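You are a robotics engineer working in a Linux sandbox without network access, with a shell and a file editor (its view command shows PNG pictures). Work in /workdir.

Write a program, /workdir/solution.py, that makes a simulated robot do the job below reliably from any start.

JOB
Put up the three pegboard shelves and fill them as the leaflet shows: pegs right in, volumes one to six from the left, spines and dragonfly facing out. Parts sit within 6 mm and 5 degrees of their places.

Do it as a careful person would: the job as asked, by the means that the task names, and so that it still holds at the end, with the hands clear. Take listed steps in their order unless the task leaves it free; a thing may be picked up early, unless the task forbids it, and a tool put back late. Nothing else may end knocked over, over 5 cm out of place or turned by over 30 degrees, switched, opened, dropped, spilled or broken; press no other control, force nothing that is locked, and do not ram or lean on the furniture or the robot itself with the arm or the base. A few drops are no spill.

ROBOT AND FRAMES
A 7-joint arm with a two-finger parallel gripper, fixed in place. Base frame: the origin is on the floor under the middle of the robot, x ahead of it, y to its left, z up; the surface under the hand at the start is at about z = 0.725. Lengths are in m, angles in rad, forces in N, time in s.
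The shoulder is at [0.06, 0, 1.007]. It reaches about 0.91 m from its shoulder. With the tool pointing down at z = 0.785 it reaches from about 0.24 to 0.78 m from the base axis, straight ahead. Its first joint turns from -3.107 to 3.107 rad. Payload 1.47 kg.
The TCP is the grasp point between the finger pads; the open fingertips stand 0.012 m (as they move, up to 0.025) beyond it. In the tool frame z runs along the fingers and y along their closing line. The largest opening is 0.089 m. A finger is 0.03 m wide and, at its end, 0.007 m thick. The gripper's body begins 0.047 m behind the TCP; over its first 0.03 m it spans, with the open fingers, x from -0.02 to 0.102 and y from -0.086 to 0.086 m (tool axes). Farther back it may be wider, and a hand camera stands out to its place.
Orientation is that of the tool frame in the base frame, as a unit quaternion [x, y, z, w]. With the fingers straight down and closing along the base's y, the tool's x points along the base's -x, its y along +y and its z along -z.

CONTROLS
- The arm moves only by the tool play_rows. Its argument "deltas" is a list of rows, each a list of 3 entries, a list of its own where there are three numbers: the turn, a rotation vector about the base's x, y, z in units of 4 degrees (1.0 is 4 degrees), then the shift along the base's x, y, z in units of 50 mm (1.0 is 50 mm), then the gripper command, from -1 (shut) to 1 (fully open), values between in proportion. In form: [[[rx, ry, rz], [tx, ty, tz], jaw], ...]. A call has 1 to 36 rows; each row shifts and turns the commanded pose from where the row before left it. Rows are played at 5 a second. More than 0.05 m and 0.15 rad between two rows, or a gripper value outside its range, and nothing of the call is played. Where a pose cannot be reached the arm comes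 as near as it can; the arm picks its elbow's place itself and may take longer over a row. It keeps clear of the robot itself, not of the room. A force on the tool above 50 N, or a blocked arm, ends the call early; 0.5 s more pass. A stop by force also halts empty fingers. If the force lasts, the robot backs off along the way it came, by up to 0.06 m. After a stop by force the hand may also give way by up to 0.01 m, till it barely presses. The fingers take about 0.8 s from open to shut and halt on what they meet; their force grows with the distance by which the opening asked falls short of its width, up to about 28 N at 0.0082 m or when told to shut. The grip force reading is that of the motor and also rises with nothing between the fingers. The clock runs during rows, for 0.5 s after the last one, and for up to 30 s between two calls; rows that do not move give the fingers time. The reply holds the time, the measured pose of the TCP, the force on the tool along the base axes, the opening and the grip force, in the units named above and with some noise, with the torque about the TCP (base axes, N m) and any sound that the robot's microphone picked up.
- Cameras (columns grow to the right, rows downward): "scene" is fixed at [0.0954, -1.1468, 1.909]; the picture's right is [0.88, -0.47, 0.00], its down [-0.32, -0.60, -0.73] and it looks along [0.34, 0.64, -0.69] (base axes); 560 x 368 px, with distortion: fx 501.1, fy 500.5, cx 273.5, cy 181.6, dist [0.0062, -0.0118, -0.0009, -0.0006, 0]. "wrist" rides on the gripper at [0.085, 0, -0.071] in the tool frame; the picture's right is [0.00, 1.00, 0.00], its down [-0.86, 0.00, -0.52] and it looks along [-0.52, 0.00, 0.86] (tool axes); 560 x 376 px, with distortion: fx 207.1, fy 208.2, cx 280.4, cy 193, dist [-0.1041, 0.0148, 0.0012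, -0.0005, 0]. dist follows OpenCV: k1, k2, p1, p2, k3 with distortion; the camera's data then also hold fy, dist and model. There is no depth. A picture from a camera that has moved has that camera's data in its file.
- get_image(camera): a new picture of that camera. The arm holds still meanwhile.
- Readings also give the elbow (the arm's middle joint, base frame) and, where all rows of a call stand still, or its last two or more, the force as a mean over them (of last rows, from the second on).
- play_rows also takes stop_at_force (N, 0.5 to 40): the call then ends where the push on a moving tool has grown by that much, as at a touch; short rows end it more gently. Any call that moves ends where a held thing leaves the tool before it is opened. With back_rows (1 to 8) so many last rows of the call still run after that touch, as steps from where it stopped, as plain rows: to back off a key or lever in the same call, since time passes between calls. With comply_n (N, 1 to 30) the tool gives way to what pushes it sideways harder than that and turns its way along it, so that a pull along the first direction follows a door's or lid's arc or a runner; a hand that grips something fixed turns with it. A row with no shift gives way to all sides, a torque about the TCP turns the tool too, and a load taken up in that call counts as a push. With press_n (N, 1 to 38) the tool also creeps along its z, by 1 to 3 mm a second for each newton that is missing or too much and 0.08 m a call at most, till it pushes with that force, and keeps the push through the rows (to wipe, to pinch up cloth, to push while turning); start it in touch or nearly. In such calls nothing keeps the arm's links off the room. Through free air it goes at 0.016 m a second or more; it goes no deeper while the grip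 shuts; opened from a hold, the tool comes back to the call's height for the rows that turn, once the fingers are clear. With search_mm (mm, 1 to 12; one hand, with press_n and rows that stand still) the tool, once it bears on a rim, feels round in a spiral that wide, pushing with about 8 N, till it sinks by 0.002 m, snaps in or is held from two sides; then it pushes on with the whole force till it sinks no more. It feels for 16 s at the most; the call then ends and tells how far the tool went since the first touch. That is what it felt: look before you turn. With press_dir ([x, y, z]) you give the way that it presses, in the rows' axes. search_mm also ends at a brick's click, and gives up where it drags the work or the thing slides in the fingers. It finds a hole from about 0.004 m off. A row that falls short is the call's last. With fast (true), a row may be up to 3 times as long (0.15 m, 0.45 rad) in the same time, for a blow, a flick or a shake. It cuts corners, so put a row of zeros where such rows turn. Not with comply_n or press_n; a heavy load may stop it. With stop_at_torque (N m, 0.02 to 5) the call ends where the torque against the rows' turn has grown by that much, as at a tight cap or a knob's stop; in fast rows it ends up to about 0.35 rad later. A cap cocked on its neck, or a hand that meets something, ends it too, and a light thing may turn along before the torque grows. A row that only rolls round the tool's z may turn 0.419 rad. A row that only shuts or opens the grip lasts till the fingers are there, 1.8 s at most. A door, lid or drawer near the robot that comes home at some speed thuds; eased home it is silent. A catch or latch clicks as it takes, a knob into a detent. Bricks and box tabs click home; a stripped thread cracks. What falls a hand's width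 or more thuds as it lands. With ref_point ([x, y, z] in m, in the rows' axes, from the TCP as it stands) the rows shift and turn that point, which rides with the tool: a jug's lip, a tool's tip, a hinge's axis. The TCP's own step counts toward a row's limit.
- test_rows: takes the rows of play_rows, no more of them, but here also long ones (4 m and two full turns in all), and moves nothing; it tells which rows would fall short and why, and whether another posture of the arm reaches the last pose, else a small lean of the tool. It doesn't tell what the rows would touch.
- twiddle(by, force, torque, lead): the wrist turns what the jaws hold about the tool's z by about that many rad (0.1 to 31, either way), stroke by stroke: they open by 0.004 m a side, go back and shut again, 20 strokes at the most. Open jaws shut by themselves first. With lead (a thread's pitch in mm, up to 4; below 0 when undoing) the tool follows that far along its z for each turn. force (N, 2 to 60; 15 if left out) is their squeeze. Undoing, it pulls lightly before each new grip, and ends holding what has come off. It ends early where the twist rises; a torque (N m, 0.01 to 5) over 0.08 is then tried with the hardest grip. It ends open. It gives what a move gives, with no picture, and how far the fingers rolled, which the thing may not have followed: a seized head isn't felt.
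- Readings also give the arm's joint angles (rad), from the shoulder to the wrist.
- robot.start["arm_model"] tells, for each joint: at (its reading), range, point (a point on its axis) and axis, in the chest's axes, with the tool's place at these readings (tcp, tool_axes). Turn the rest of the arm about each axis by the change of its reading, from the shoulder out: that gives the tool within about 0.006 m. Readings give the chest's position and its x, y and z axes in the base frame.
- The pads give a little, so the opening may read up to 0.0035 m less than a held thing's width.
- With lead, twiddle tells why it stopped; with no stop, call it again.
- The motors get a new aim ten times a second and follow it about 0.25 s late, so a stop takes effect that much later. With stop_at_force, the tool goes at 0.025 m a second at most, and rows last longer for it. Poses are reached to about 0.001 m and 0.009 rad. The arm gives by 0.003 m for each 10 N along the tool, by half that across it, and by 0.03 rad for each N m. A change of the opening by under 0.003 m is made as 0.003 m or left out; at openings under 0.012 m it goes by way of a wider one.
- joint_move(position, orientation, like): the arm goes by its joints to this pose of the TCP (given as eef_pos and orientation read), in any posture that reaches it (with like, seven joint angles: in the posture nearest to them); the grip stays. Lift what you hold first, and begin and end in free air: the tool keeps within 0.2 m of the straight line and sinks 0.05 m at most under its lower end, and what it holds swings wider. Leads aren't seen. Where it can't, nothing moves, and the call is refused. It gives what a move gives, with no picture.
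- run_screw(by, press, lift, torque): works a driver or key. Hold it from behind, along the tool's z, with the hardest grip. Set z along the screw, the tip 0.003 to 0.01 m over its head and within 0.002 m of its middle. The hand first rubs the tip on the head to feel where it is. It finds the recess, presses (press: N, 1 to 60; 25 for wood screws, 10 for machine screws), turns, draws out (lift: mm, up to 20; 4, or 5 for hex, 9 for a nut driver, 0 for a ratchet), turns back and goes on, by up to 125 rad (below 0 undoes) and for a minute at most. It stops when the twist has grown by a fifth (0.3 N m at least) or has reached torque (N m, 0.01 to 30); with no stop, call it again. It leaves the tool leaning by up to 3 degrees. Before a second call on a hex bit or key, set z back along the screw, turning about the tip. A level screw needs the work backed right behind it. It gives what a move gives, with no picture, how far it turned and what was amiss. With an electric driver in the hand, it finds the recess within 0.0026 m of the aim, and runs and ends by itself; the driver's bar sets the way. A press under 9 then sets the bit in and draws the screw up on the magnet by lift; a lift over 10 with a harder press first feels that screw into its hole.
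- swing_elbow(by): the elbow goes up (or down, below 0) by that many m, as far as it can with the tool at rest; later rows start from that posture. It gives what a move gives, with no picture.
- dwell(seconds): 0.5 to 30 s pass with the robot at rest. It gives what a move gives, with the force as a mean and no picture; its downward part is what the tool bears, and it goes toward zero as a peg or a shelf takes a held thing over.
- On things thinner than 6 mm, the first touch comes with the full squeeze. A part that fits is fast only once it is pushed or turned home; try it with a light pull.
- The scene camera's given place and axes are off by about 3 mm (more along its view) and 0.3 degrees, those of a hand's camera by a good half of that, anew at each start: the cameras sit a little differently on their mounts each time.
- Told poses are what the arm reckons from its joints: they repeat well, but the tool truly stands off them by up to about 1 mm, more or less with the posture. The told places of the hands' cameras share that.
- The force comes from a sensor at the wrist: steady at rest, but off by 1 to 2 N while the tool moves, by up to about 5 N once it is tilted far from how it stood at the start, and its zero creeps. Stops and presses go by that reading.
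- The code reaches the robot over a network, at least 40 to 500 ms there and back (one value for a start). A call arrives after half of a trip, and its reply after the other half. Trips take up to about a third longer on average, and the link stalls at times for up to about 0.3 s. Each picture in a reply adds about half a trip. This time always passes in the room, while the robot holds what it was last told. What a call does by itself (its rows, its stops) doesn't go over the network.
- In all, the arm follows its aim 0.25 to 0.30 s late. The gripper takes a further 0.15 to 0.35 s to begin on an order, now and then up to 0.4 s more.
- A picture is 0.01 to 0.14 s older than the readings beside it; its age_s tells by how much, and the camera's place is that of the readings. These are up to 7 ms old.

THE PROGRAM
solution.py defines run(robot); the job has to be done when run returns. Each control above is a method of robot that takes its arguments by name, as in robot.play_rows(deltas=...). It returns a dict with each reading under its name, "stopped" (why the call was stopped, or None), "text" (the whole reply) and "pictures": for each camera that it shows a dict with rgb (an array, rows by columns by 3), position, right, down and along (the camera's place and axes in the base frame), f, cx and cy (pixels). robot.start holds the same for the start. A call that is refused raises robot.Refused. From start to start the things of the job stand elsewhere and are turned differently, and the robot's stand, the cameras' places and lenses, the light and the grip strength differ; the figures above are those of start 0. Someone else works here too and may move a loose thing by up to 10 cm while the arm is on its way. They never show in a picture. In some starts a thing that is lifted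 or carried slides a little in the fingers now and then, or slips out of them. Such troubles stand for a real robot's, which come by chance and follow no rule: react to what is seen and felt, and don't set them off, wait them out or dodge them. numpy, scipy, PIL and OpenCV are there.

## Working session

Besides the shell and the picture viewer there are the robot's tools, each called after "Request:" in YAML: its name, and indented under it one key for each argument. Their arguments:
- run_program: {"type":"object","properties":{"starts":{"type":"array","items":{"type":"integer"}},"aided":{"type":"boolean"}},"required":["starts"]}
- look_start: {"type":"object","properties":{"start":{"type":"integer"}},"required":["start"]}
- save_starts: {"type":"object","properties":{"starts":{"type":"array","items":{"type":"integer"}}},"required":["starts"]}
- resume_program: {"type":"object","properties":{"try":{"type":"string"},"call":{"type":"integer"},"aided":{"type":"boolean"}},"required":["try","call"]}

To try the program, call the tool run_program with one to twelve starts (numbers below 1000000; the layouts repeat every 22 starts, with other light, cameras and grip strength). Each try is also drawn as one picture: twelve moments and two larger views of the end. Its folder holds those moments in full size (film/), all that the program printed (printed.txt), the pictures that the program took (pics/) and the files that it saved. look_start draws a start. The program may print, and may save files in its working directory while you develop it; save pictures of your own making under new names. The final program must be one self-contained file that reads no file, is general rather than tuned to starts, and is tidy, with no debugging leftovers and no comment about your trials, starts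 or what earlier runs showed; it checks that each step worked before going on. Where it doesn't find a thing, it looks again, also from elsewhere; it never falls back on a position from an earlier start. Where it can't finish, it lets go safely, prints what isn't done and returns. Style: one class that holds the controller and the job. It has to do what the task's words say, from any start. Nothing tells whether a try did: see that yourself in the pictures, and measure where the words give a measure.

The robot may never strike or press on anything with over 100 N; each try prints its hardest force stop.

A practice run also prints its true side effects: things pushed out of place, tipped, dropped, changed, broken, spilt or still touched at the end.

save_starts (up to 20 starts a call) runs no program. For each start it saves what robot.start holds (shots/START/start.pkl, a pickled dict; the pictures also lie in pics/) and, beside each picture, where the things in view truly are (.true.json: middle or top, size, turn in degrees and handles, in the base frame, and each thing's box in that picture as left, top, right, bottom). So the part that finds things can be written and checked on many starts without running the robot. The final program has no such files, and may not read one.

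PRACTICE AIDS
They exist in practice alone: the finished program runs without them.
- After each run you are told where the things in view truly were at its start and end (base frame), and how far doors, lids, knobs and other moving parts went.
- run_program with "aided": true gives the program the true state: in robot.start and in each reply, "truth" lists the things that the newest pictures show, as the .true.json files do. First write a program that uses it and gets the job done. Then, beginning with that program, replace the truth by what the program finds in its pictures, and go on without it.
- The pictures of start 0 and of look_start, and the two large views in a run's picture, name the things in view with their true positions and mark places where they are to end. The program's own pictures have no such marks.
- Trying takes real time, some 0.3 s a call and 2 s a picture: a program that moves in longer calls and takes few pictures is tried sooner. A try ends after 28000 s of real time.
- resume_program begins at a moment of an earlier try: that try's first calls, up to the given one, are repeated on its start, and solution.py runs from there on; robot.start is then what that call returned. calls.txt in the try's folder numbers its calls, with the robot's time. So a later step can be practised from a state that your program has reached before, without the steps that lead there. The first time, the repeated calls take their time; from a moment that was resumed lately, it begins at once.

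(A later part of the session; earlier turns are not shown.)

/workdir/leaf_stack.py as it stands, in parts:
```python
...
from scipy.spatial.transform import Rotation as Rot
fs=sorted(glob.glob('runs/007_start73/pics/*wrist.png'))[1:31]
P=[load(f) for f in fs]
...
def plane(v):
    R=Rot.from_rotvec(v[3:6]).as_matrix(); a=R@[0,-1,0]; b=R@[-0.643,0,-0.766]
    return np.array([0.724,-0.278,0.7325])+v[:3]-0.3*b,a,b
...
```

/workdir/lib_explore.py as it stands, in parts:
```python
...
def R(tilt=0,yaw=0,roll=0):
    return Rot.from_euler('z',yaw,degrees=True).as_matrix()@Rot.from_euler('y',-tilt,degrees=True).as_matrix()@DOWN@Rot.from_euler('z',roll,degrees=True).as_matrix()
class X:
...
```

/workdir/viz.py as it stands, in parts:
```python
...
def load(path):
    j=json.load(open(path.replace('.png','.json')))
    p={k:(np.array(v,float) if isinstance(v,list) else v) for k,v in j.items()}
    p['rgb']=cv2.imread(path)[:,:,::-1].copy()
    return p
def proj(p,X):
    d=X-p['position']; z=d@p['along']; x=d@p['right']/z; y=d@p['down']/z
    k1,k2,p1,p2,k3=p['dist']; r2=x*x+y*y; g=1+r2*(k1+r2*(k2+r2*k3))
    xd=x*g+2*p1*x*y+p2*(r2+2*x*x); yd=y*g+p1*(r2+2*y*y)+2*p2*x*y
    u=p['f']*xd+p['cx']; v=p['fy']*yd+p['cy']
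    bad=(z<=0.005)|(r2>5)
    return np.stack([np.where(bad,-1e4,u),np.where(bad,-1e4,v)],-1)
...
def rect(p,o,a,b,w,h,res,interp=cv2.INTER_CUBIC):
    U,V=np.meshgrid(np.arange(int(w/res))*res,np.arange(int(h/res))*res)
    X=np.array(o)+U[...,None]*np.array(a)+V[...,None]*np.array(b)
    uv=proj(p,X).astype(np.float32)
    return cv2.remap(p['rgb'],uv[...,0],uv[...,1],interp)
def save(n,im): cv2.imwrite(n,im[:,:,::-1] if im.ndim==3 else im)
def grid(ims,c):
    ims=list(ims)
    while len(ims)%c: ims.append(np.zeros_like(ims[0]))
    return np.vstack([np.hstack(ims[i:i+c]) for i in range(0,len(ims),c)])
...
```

View /workdir/tmp/above.png

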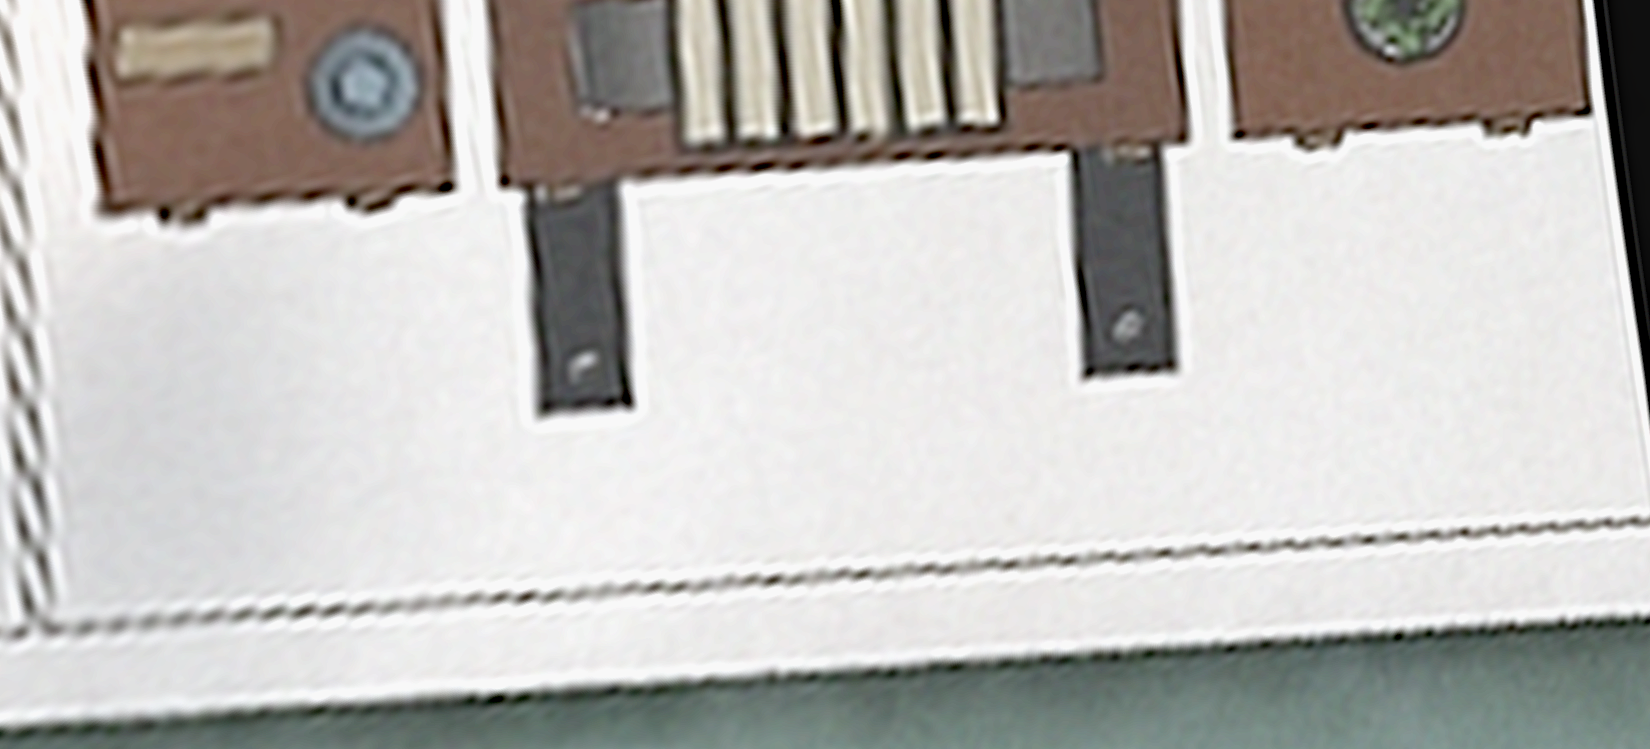

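View /workdir/tmp/final.png

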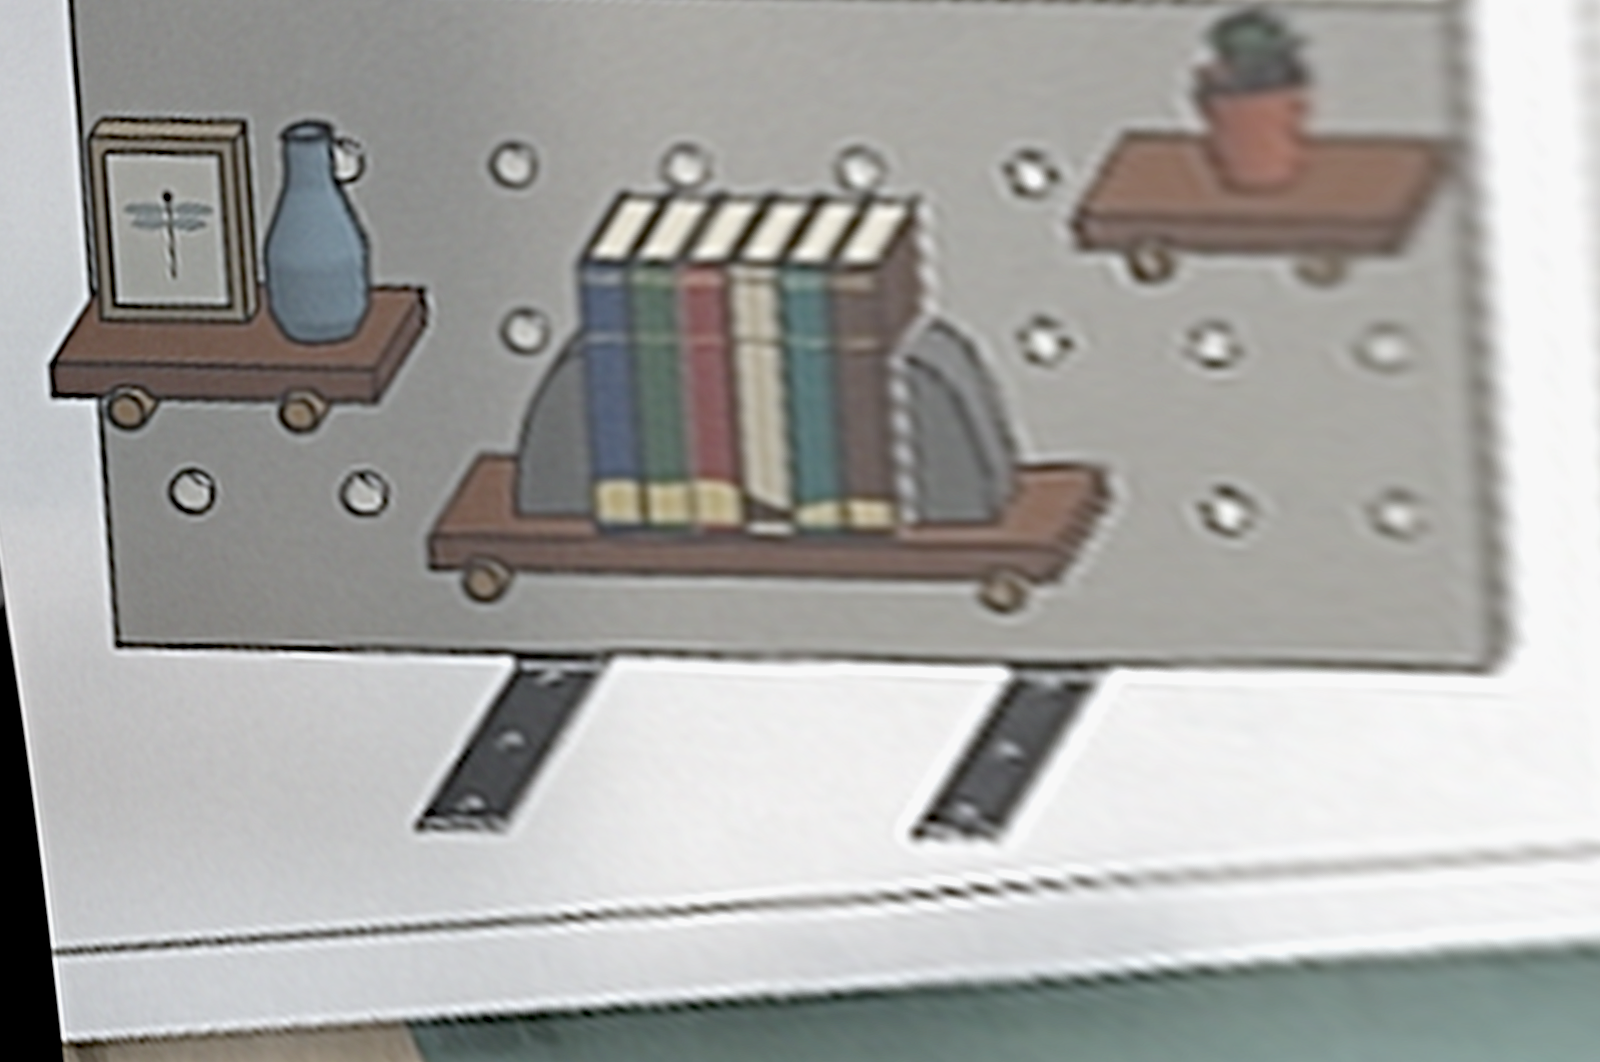

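```bash
cd /workdir; sed -i "s/R=Rot.from_rotvec(v\[3:6\]).as_matrix(); a=/R=Rot.from_euler('yz',v[4:6]).as_matrix(); a=/" leaf_stack.py; python3 leaf_stack.py; cat > leaf_stack2.py <<'E'
from viz import *
import pickle
(o,a,b),P,mask=pickle.load(open('tmp/leaf.pkl','rb'))
def stack(A,B,w,h,res,n=10):
    oo=o+a*A+b*B; L=[]
    U,V=np.meshgrid(np.arange(int(w/res))*res,np.arange(int(h/res))*res); X=oo+U[...,None]*a+V[...,None]*b
    Xs=X[::8,::8]
    for p in P:
        m=rect(dict(p,rgb=mask),oo,a,b,w,h,res,cv2.INTER_NEAREST)
        uv=proj(p,Xs); J=np.stack([proj(p,Xs+a*1e-3)-uv,proj(p,Xs+b*1e-3)-uv],-1); s=np.linalg.svd(J,compute_uv=False)[...,1]
        s=cv2.resize(np.clip(s,0,3).astype(np.float32),m.shape[::-1])
        wt=s**6*np.clip(cv2.distanceTransform(m,cv2.DIST_L2,3)/60,0,1)
        if wt.mean()>0: L.append((wt.mean(),p,wt,m))
    L.sort(key=lambda x:-x[0]); L=L[:n]
    ims=[np.log(rect(p,oo,a,b,w,h,res,cv2.INTER_LANCZOS4).astype(np.float32)+4) for _,p,_,_ in L]
    def bl(x,m,s): return cv2.resize(cv2.GaussianBlur(cv2.resize(x*m,None,fx=.125,fy=.125,interpolation=cv2.INTER_AREA),(0,0),s/8),x.shape[1::-1])/(cv2.resize(cv2.GaussianBlur(cv2.resize(m+0*x,None,fx=.125,fy=.125,interpolation=cv2.INTER_AREA),(0,0),s/8),x.shape[1::-1])+1e-4)
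    def hp(x,m): x=x.mean(2); m=(m>0).astype(np.float32); return ((cv2.GaussianBlur(x,(0,0),3)-bl(x,m,20))*m).astype(np.float32)
    acc=0;W=1e-9
    for (_,p,wt,m),im in zip(L,ims):
        im=im-np.percentile(im[m>0],90,axis=0); acc=acc+im*wt[...,None]; W=W+wt
    ref=(acc/W[...,None]).astype(np.float32)
    for it in range(2):
        acc=0;W=1e-9
        for (_,p,wt,m),im in zip(L,ims):
            mm=cv2.erode(m,np.ones((21,21)))
            try: _,H=cv2.findTransformECC(hp(ref,m),hp(im,m),np.eye(2,3,dtype=np.float32),cv2.MOTION_AFFINE,(3,40,1e-5),mm,1)
            except cv2.error: continue
            f=lambda x: cv2.warpAffine(x,H,x.shape[1::-1],flags=cv2.INTER_CUBIC|cv2.WARP_INVERSE_MAP,borderMode=cv2.BORDER_REPLICATE)
            im=f(im); w2=np.clip(f(wt),0,None); im=im-bl(im-ref,(mm>0)[...,None].astype(np.float32),100)
            acc=acc+im*w2[...,None]; W=W+w2
        ref=(acc/W[...,None]).astype(np.float32)
    im=np.exp(ref); im=im+0.9*(im-cv2.GaussianBlur(im,(0,0),0.0005/res))
    return (np.clip(im,0,1.05)**0.7*240).astype(np.uint8)
if __name__=='__main__':
    save('tmp/above.png',stack(.277,.225,.132,.056,0.00008))
    save('tmp/final.png',stack(.148,.208,.124,.07,0.00008))
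E
python3 leaf_stack2.py
```

```text
[ 0.0005 -0.     -0.0004 -0.     -0.0008 -0.0091  0.0018 -0.0001  0.0007
 -0.001   0.0008  0.0017] 0.17835707458915828
```

View /workdir/tmp/above.png

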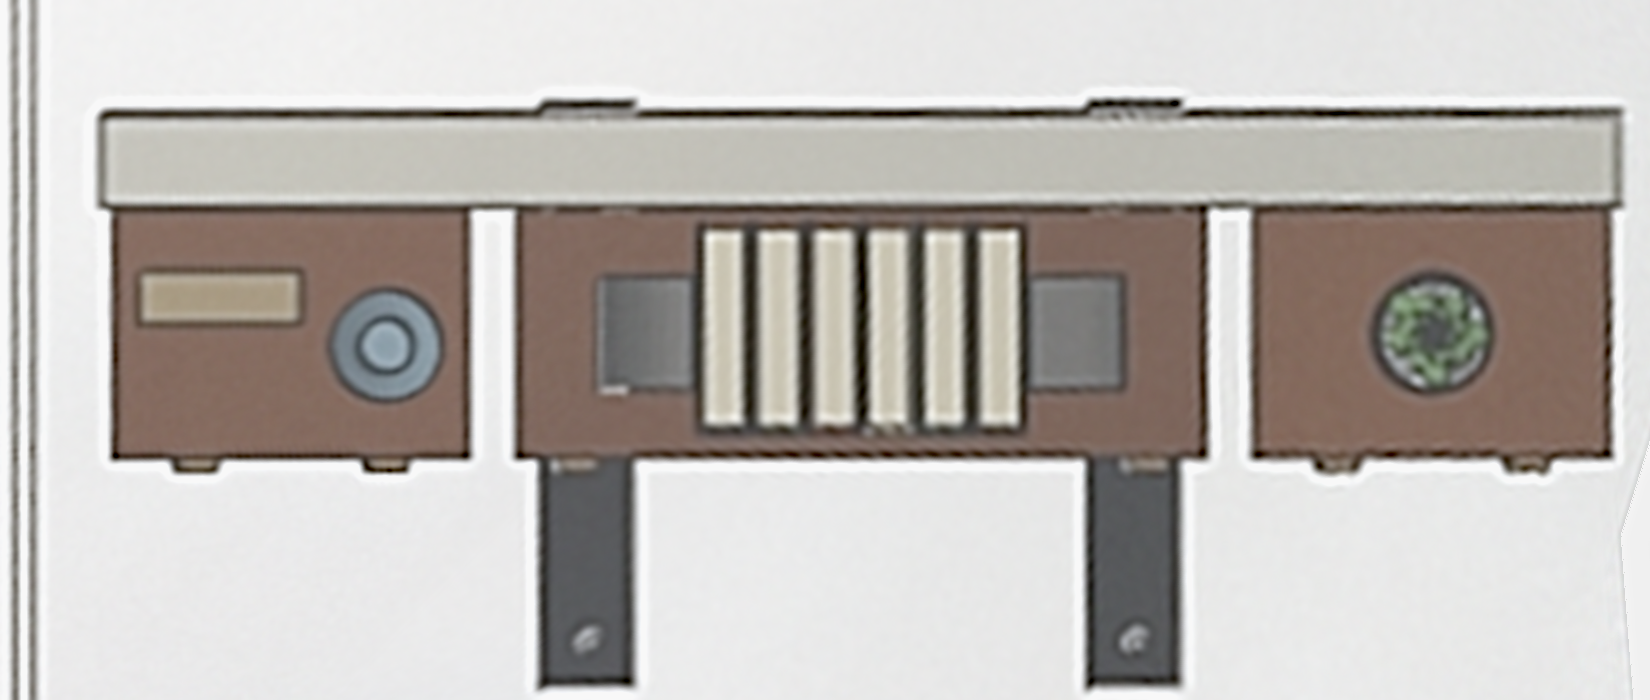

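View /workdir/tmp/final.png

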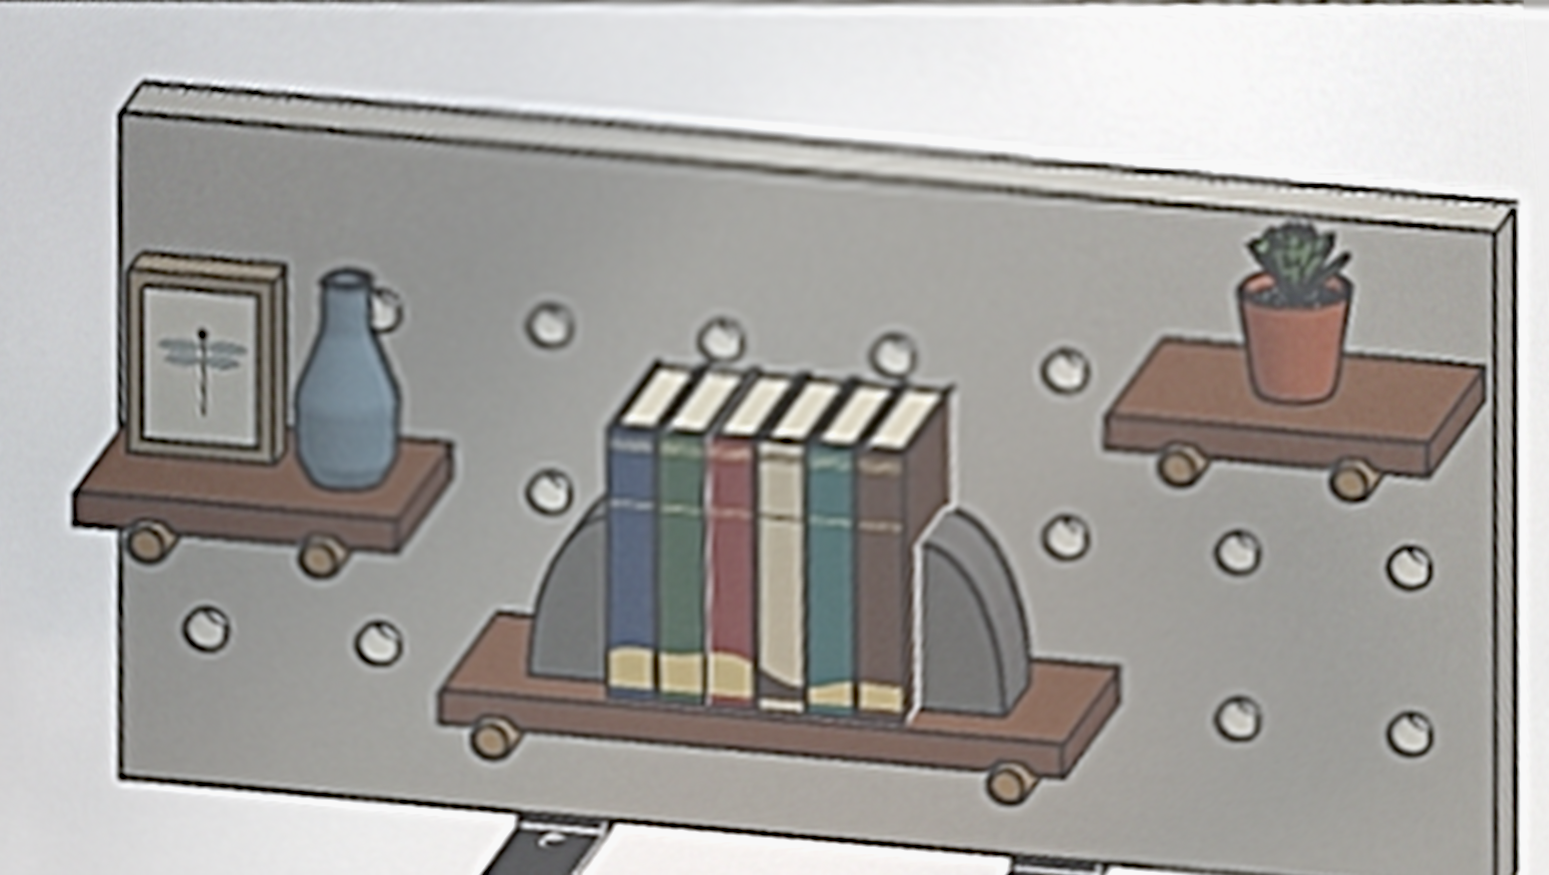

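```bash
cd /workdir
python3 - <<'E'
from viz import *
fs=sorted(glob.glob('runs/007_start73/pics/*wrist.png'))[31:]
def L(f):
    a=load(f)['rgb'].astype(float); a=(np.clip(a/np.percentile(a,97),0,1)**.7*255).astype(np.uint8); cv2.putText(a,f[-13:-10],(5,370),0,.7,(255,0,0),2); return a
save('tmp/a.png',grid([L(f) for f in fs[:12]],3))
save('tmp/b.png',grid([L(f) for f in fs[12:29]],3))
E
```

```text
(no output)
```

View /workdir/tmp/a.png

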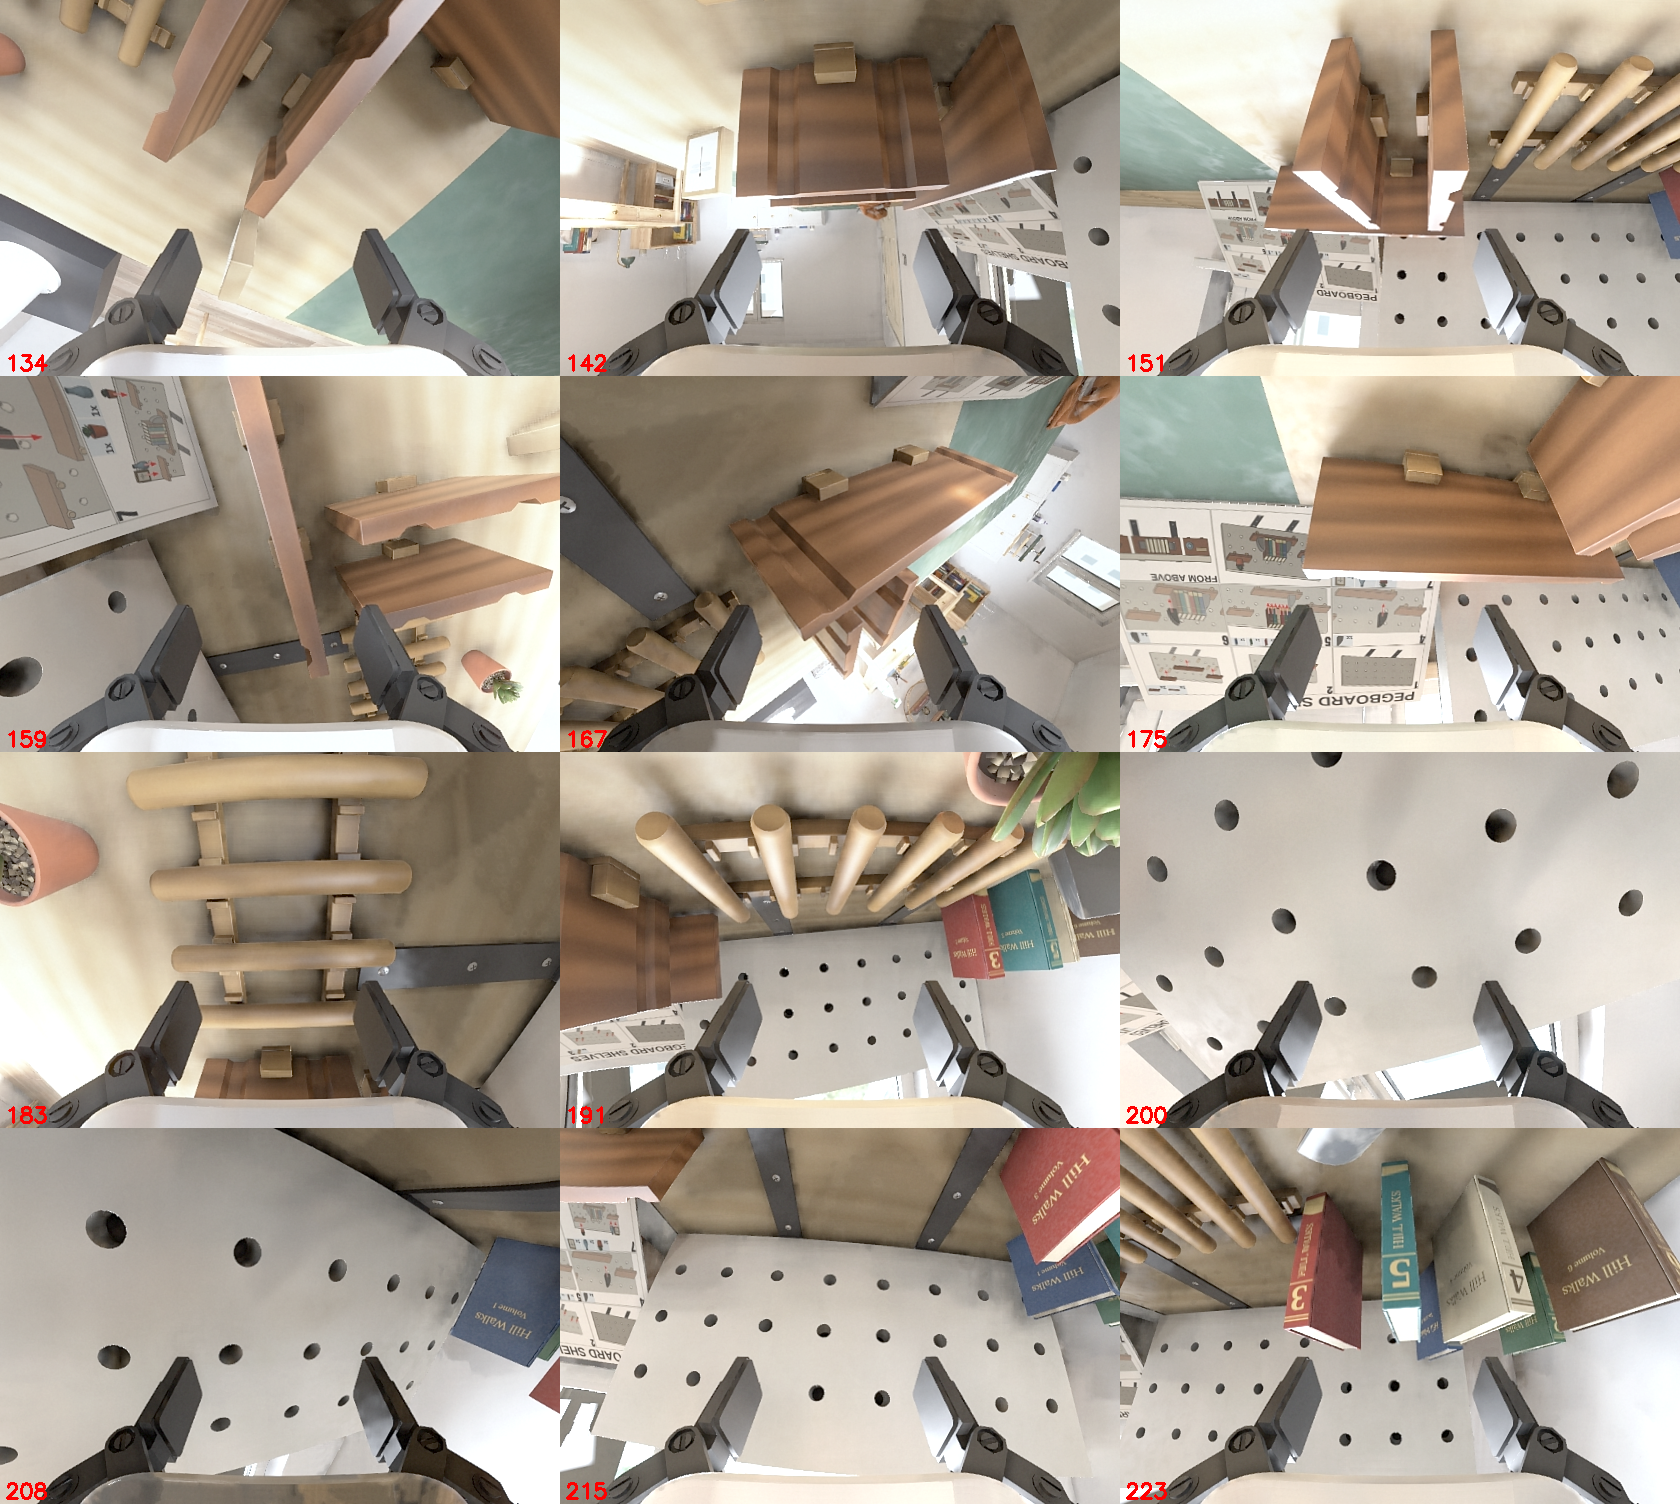

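View /workdir/tmp/b.png

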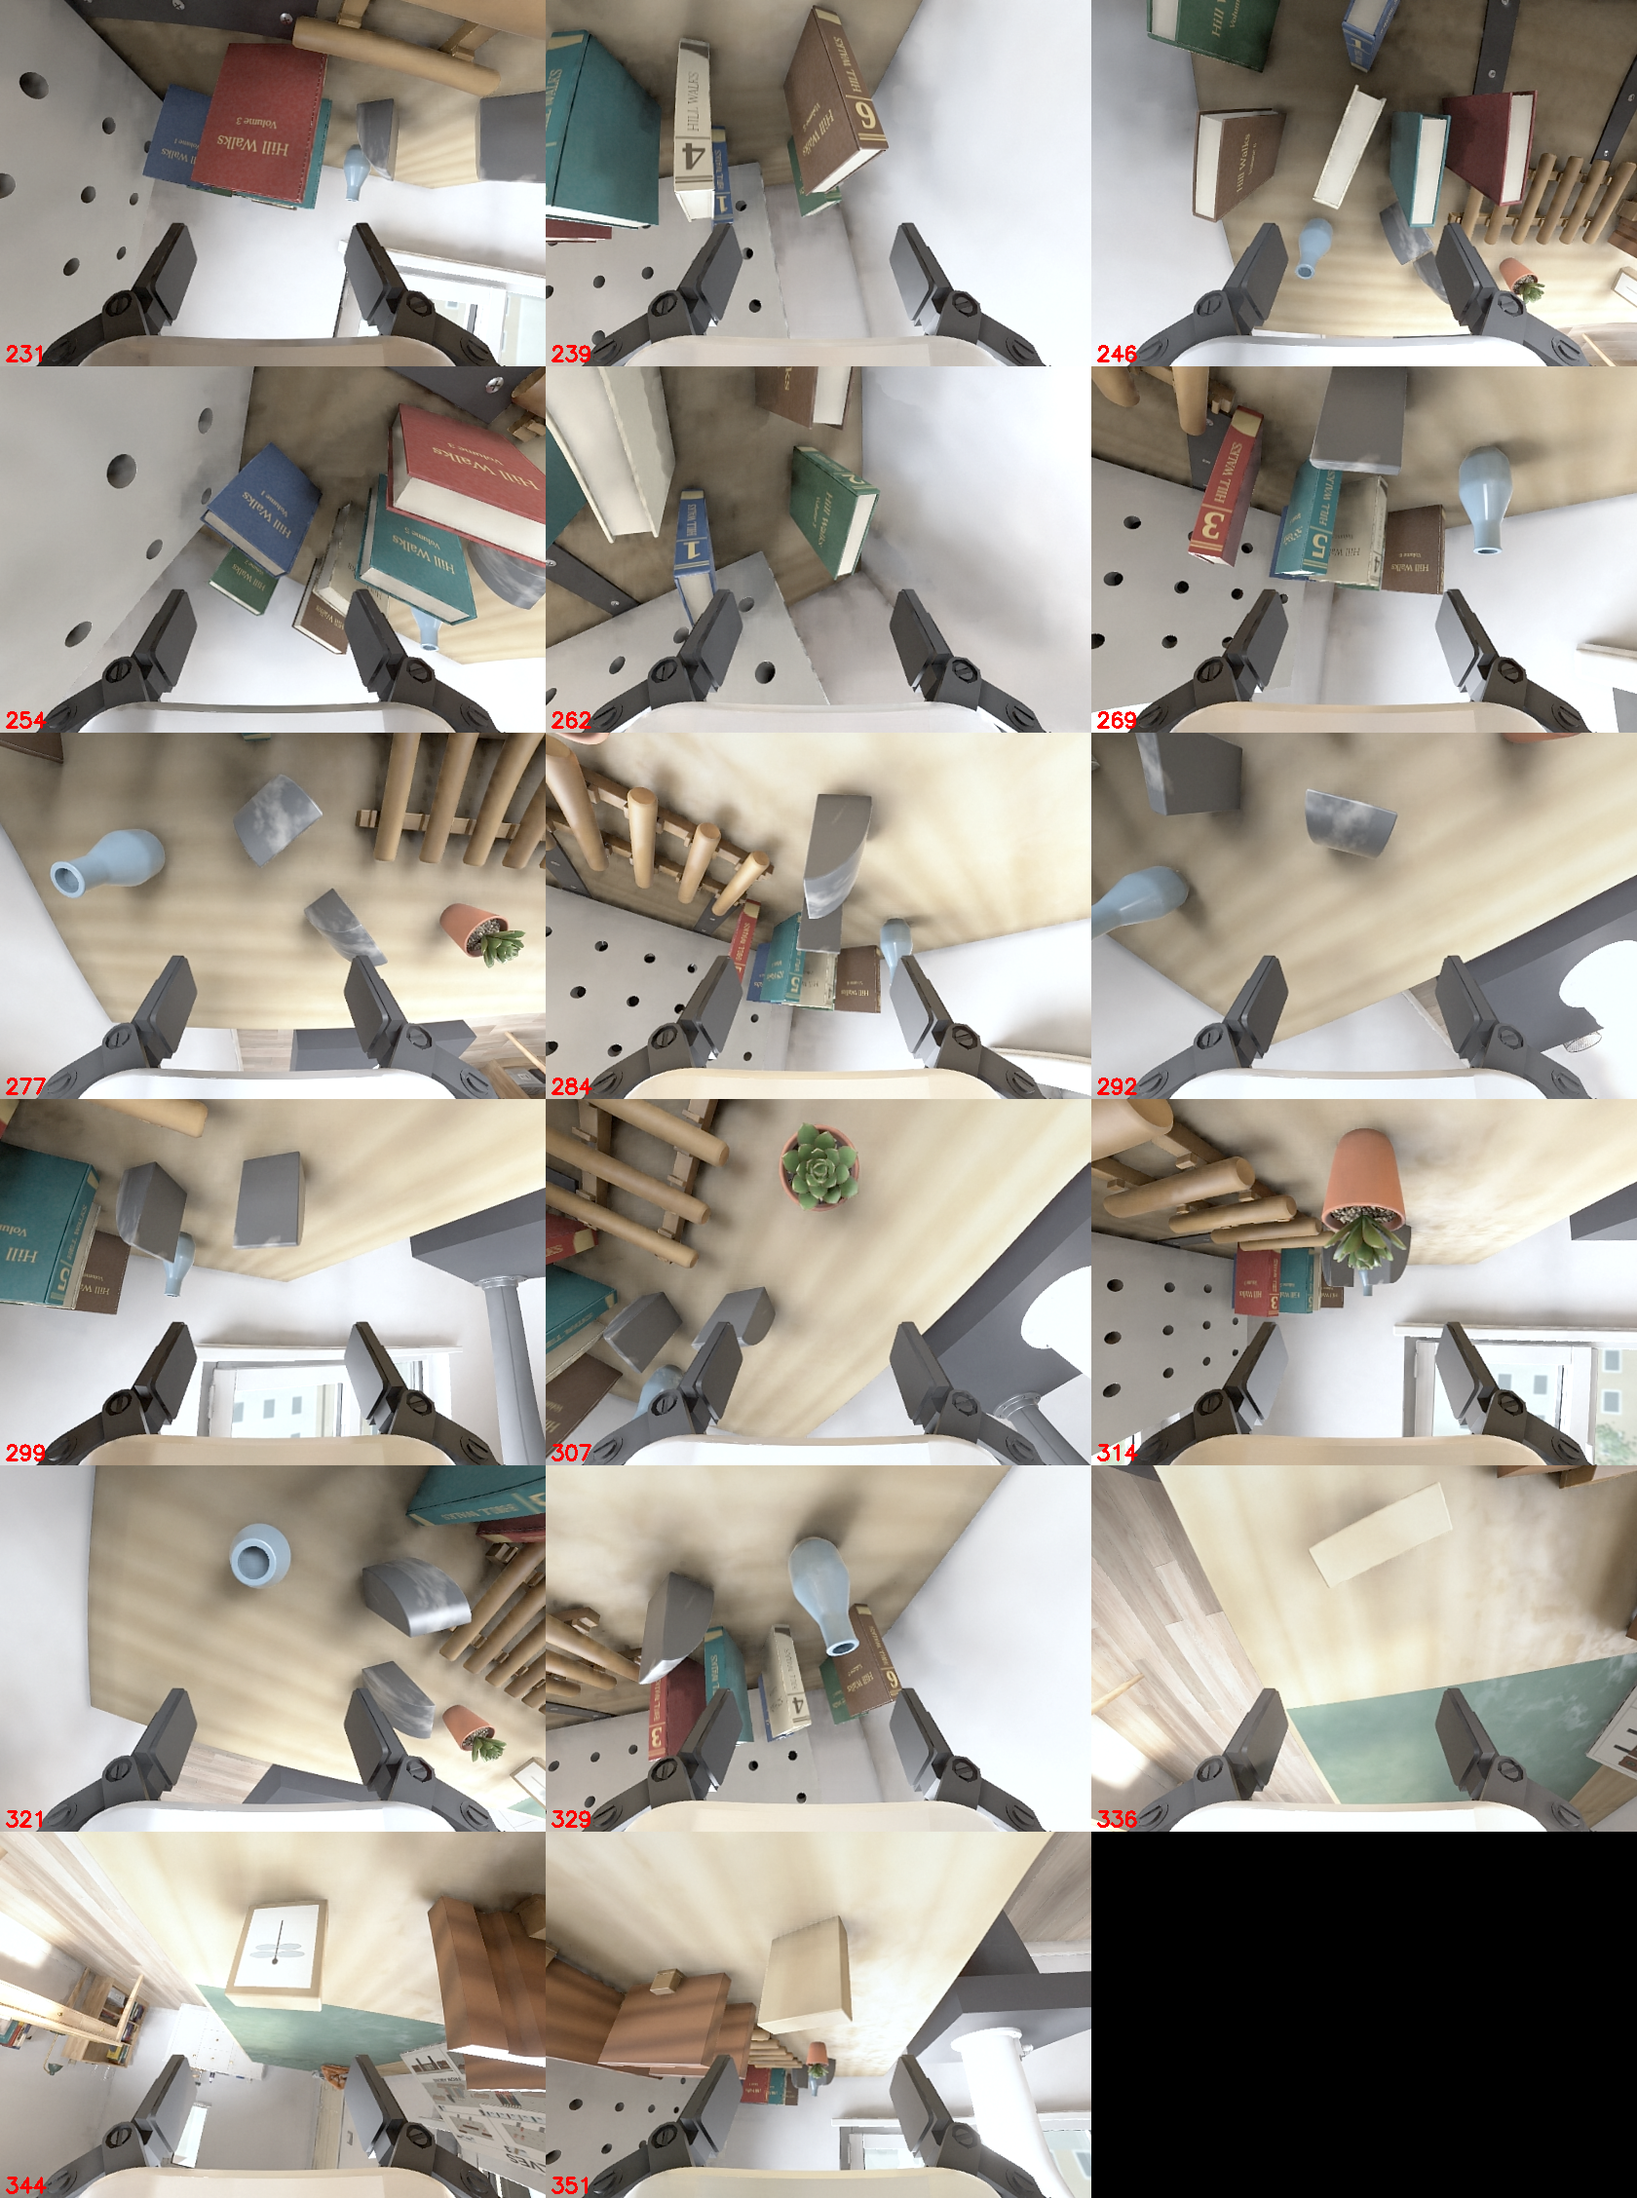

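```bash
cd /workdir; grep -n "^jm" runs/007_start73/printed.txt | tail -4; python3 - <<'E'
from viz import *
from scipy.spatial.transform import Rotation as Rot
sc=load('runs/007_start73/pics/000_scene.png')
c=sc['position']+sc['along']*0.48+sc['down']*0.02
z=sc['right']; y=sc['along']; xx=np.cross(y,z); T=c+z*.12
ims=[]
for n,roll in (('357',0),('359',90),('362',90),('370',90),('374',180)):
    p=load(f'runs/007_start73/pics/{n}_scene.png')
    Rm=np.stack([xx,y,z],1)@Rot.from_euler('z',roll,degrees=True).as_matrix()
    b=Rm[:,0] if roll!=90 else Rm[:,1]
    res=0.0005
    im=rect(p,T-z*.36-b*.13,z,b,.41,.26,res)
    im=(255*(im/255.)**1.3).astype(np.uint8)
    for k in range(-35,6,5):
        u=int((k/100+.36)/res); cv2.line(im,(u,0),(u,520),(255,0,0),1); cv2.putText(im,str(k*10),(u+2,12),0,.45,(255,0,0),1)
    for k in range(-10,11,5):
        v=int((k/100+.13)/res); cv2.line(im,(0,v),(820,v),(0,0,255),1); cv2.putText(im,str(k*10),(2,v-2),0,.45,(0,0,255),1)
    ims.append(im)
w=np.hstack([load(f'runs/007_start73/pics/{n}_wrist.png')['rgb'][100:,140:420] for n in ('363','367','371')])
ims.append(cv2.copyMakeBorder(w[:,:820],0,520-w.shape[0],0,0,0))
save('tmp/a.png',grid(ims,2))
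E
```

```text
284:jm [0.4212, -0.5576, 1.3655] [1.278, -0.391, -2.231, 1.112, -2.429, -0.372, -1.775] None 491.7
285:jm [0.4215, -0.5586, 1.3649] [-0.546, 0.449, -1.131, 1.22, -1.288, -0.845, -0.606] None 494.9
293:jm [0.4217, -0.5572, 1.3653] [-0.513, 0.482, -1.215, 1.211, -1.255, -0.88, 0.995] None 508.5
294:jm [0.45, -0.0993, 1.2] [-0.178, -0.159, -0.061, 1.534, -0.01, 1.768, -0.241] None 512.6Traceback (most recent call last):
  File "<stdin>", line 21, in <module>
  File "/workdir/viz.py", line 28, in grid
    return np.vstack([np.hstack(ims[i:i+c]) for i in range(0,len(ims),c)])
           ~~~~~~~~~^^^^^^^^^^^^^^^^^^^^^^^^^^^^^^^^^^^^^^^^^^^^^^^^^^^^^^
    return _nx.concatenate(arrs, 0, dtype=dtype, casting=casting)
           ~~~~~~~~~~~~~~~^^^^^^^^^^^^^^^^^^^^^^^^^^^^^^^^^^^^^^^
ValueError: all the input array dimensions except for the concatenation axis must match exactly, but along dimension 1, the array at index 0 has size 1638 and the array at index 2 has size 1639
```

View /workdir/tmp/a.png

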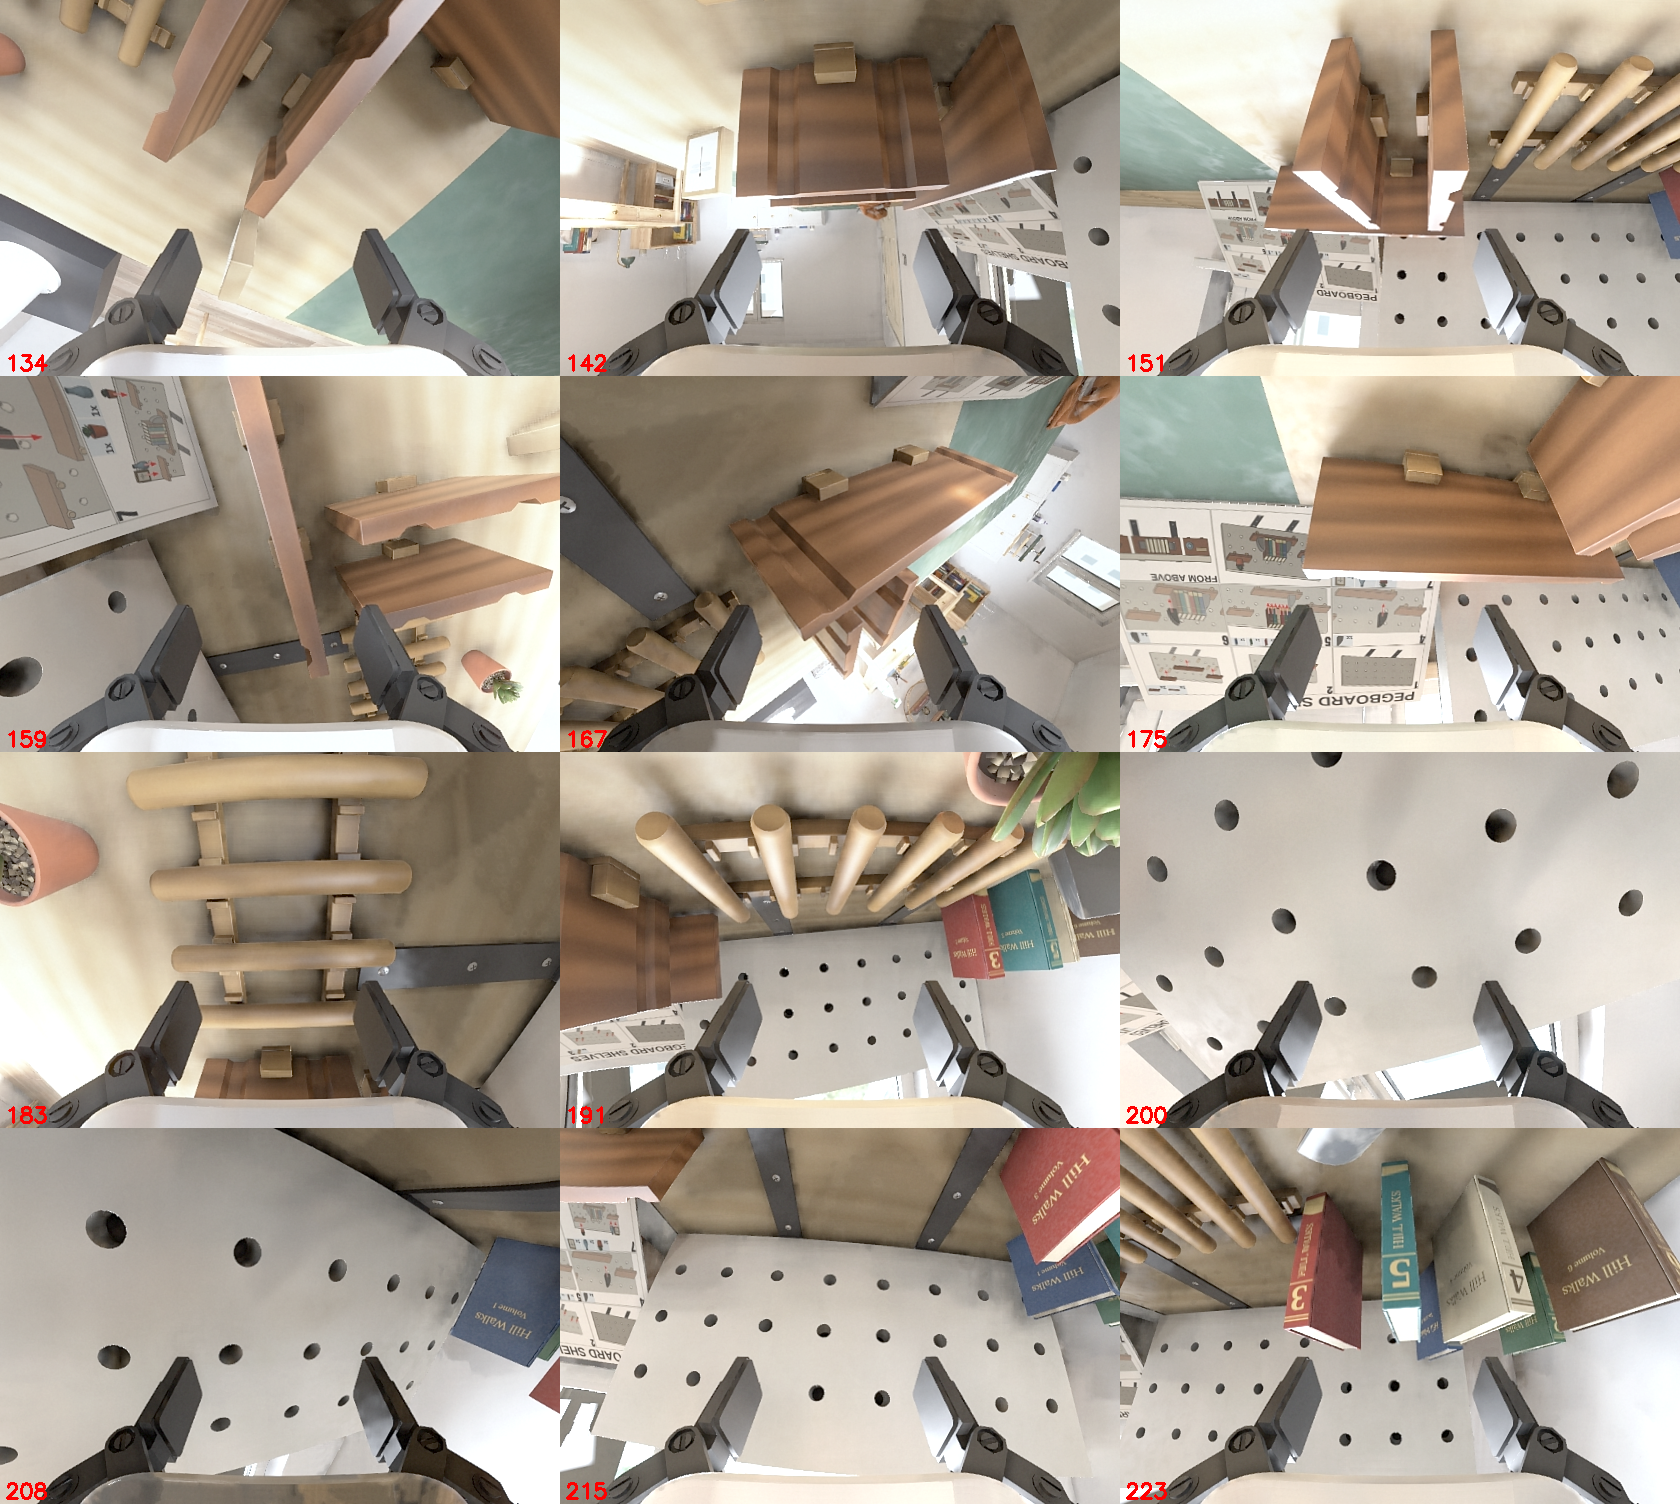

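```bash
cd /workdir
python3 - <<'E'
from viz import *
from scipy.spatial.transform import Rotation as Rot
sc=load('runs/007_start73/pics/000_scene.png')
c=sc['position']+sc['along']*0.48+sc['down']*0.02
z=sc['right']; y=sc['along']; xx=np.cross(y,z); T=c+z*.12
ims=[]
for n,roll in (('357',0),('359',90),('362',90),('366',90),('370',90),('374',180)):
    p=load(f'runs/007_start73/pics/{n}_scene.png')
    Rm=np.stack([xx,y,z],1)@Rot.from_euler('z',roll,degrees=True).as_matrix()
    b=Rm[:,0] if roll!=90 else Rm[:,1]
    res=0.0005
    im=rect(p,T-z*.36-b*.11,z,b,.41,.22,res)
    im=(255*(im/255.)**1.1).astype(np.uint8)
    for k in range(-35,6,5):
        u=int((k/100+.36)/res); cv2.line(im,(u,0),(u,520),(255,0,0),1); cv2.putText(im,str(k*10),(u+2,12),0,.45,(255,0,0),1)
    for k in range(-10,11,5):
        v=int((k/100+.11)/res); cv2.line(im,(0,v),(820,v),(0,0,255),1); cv2.putText(im,str(k*10),(2,v-2),0,.45,(0,0,255),1)
    ims.append(im)
save('tmp/hand.png',grid(ims,2))
E
```

```text
(no output)
```

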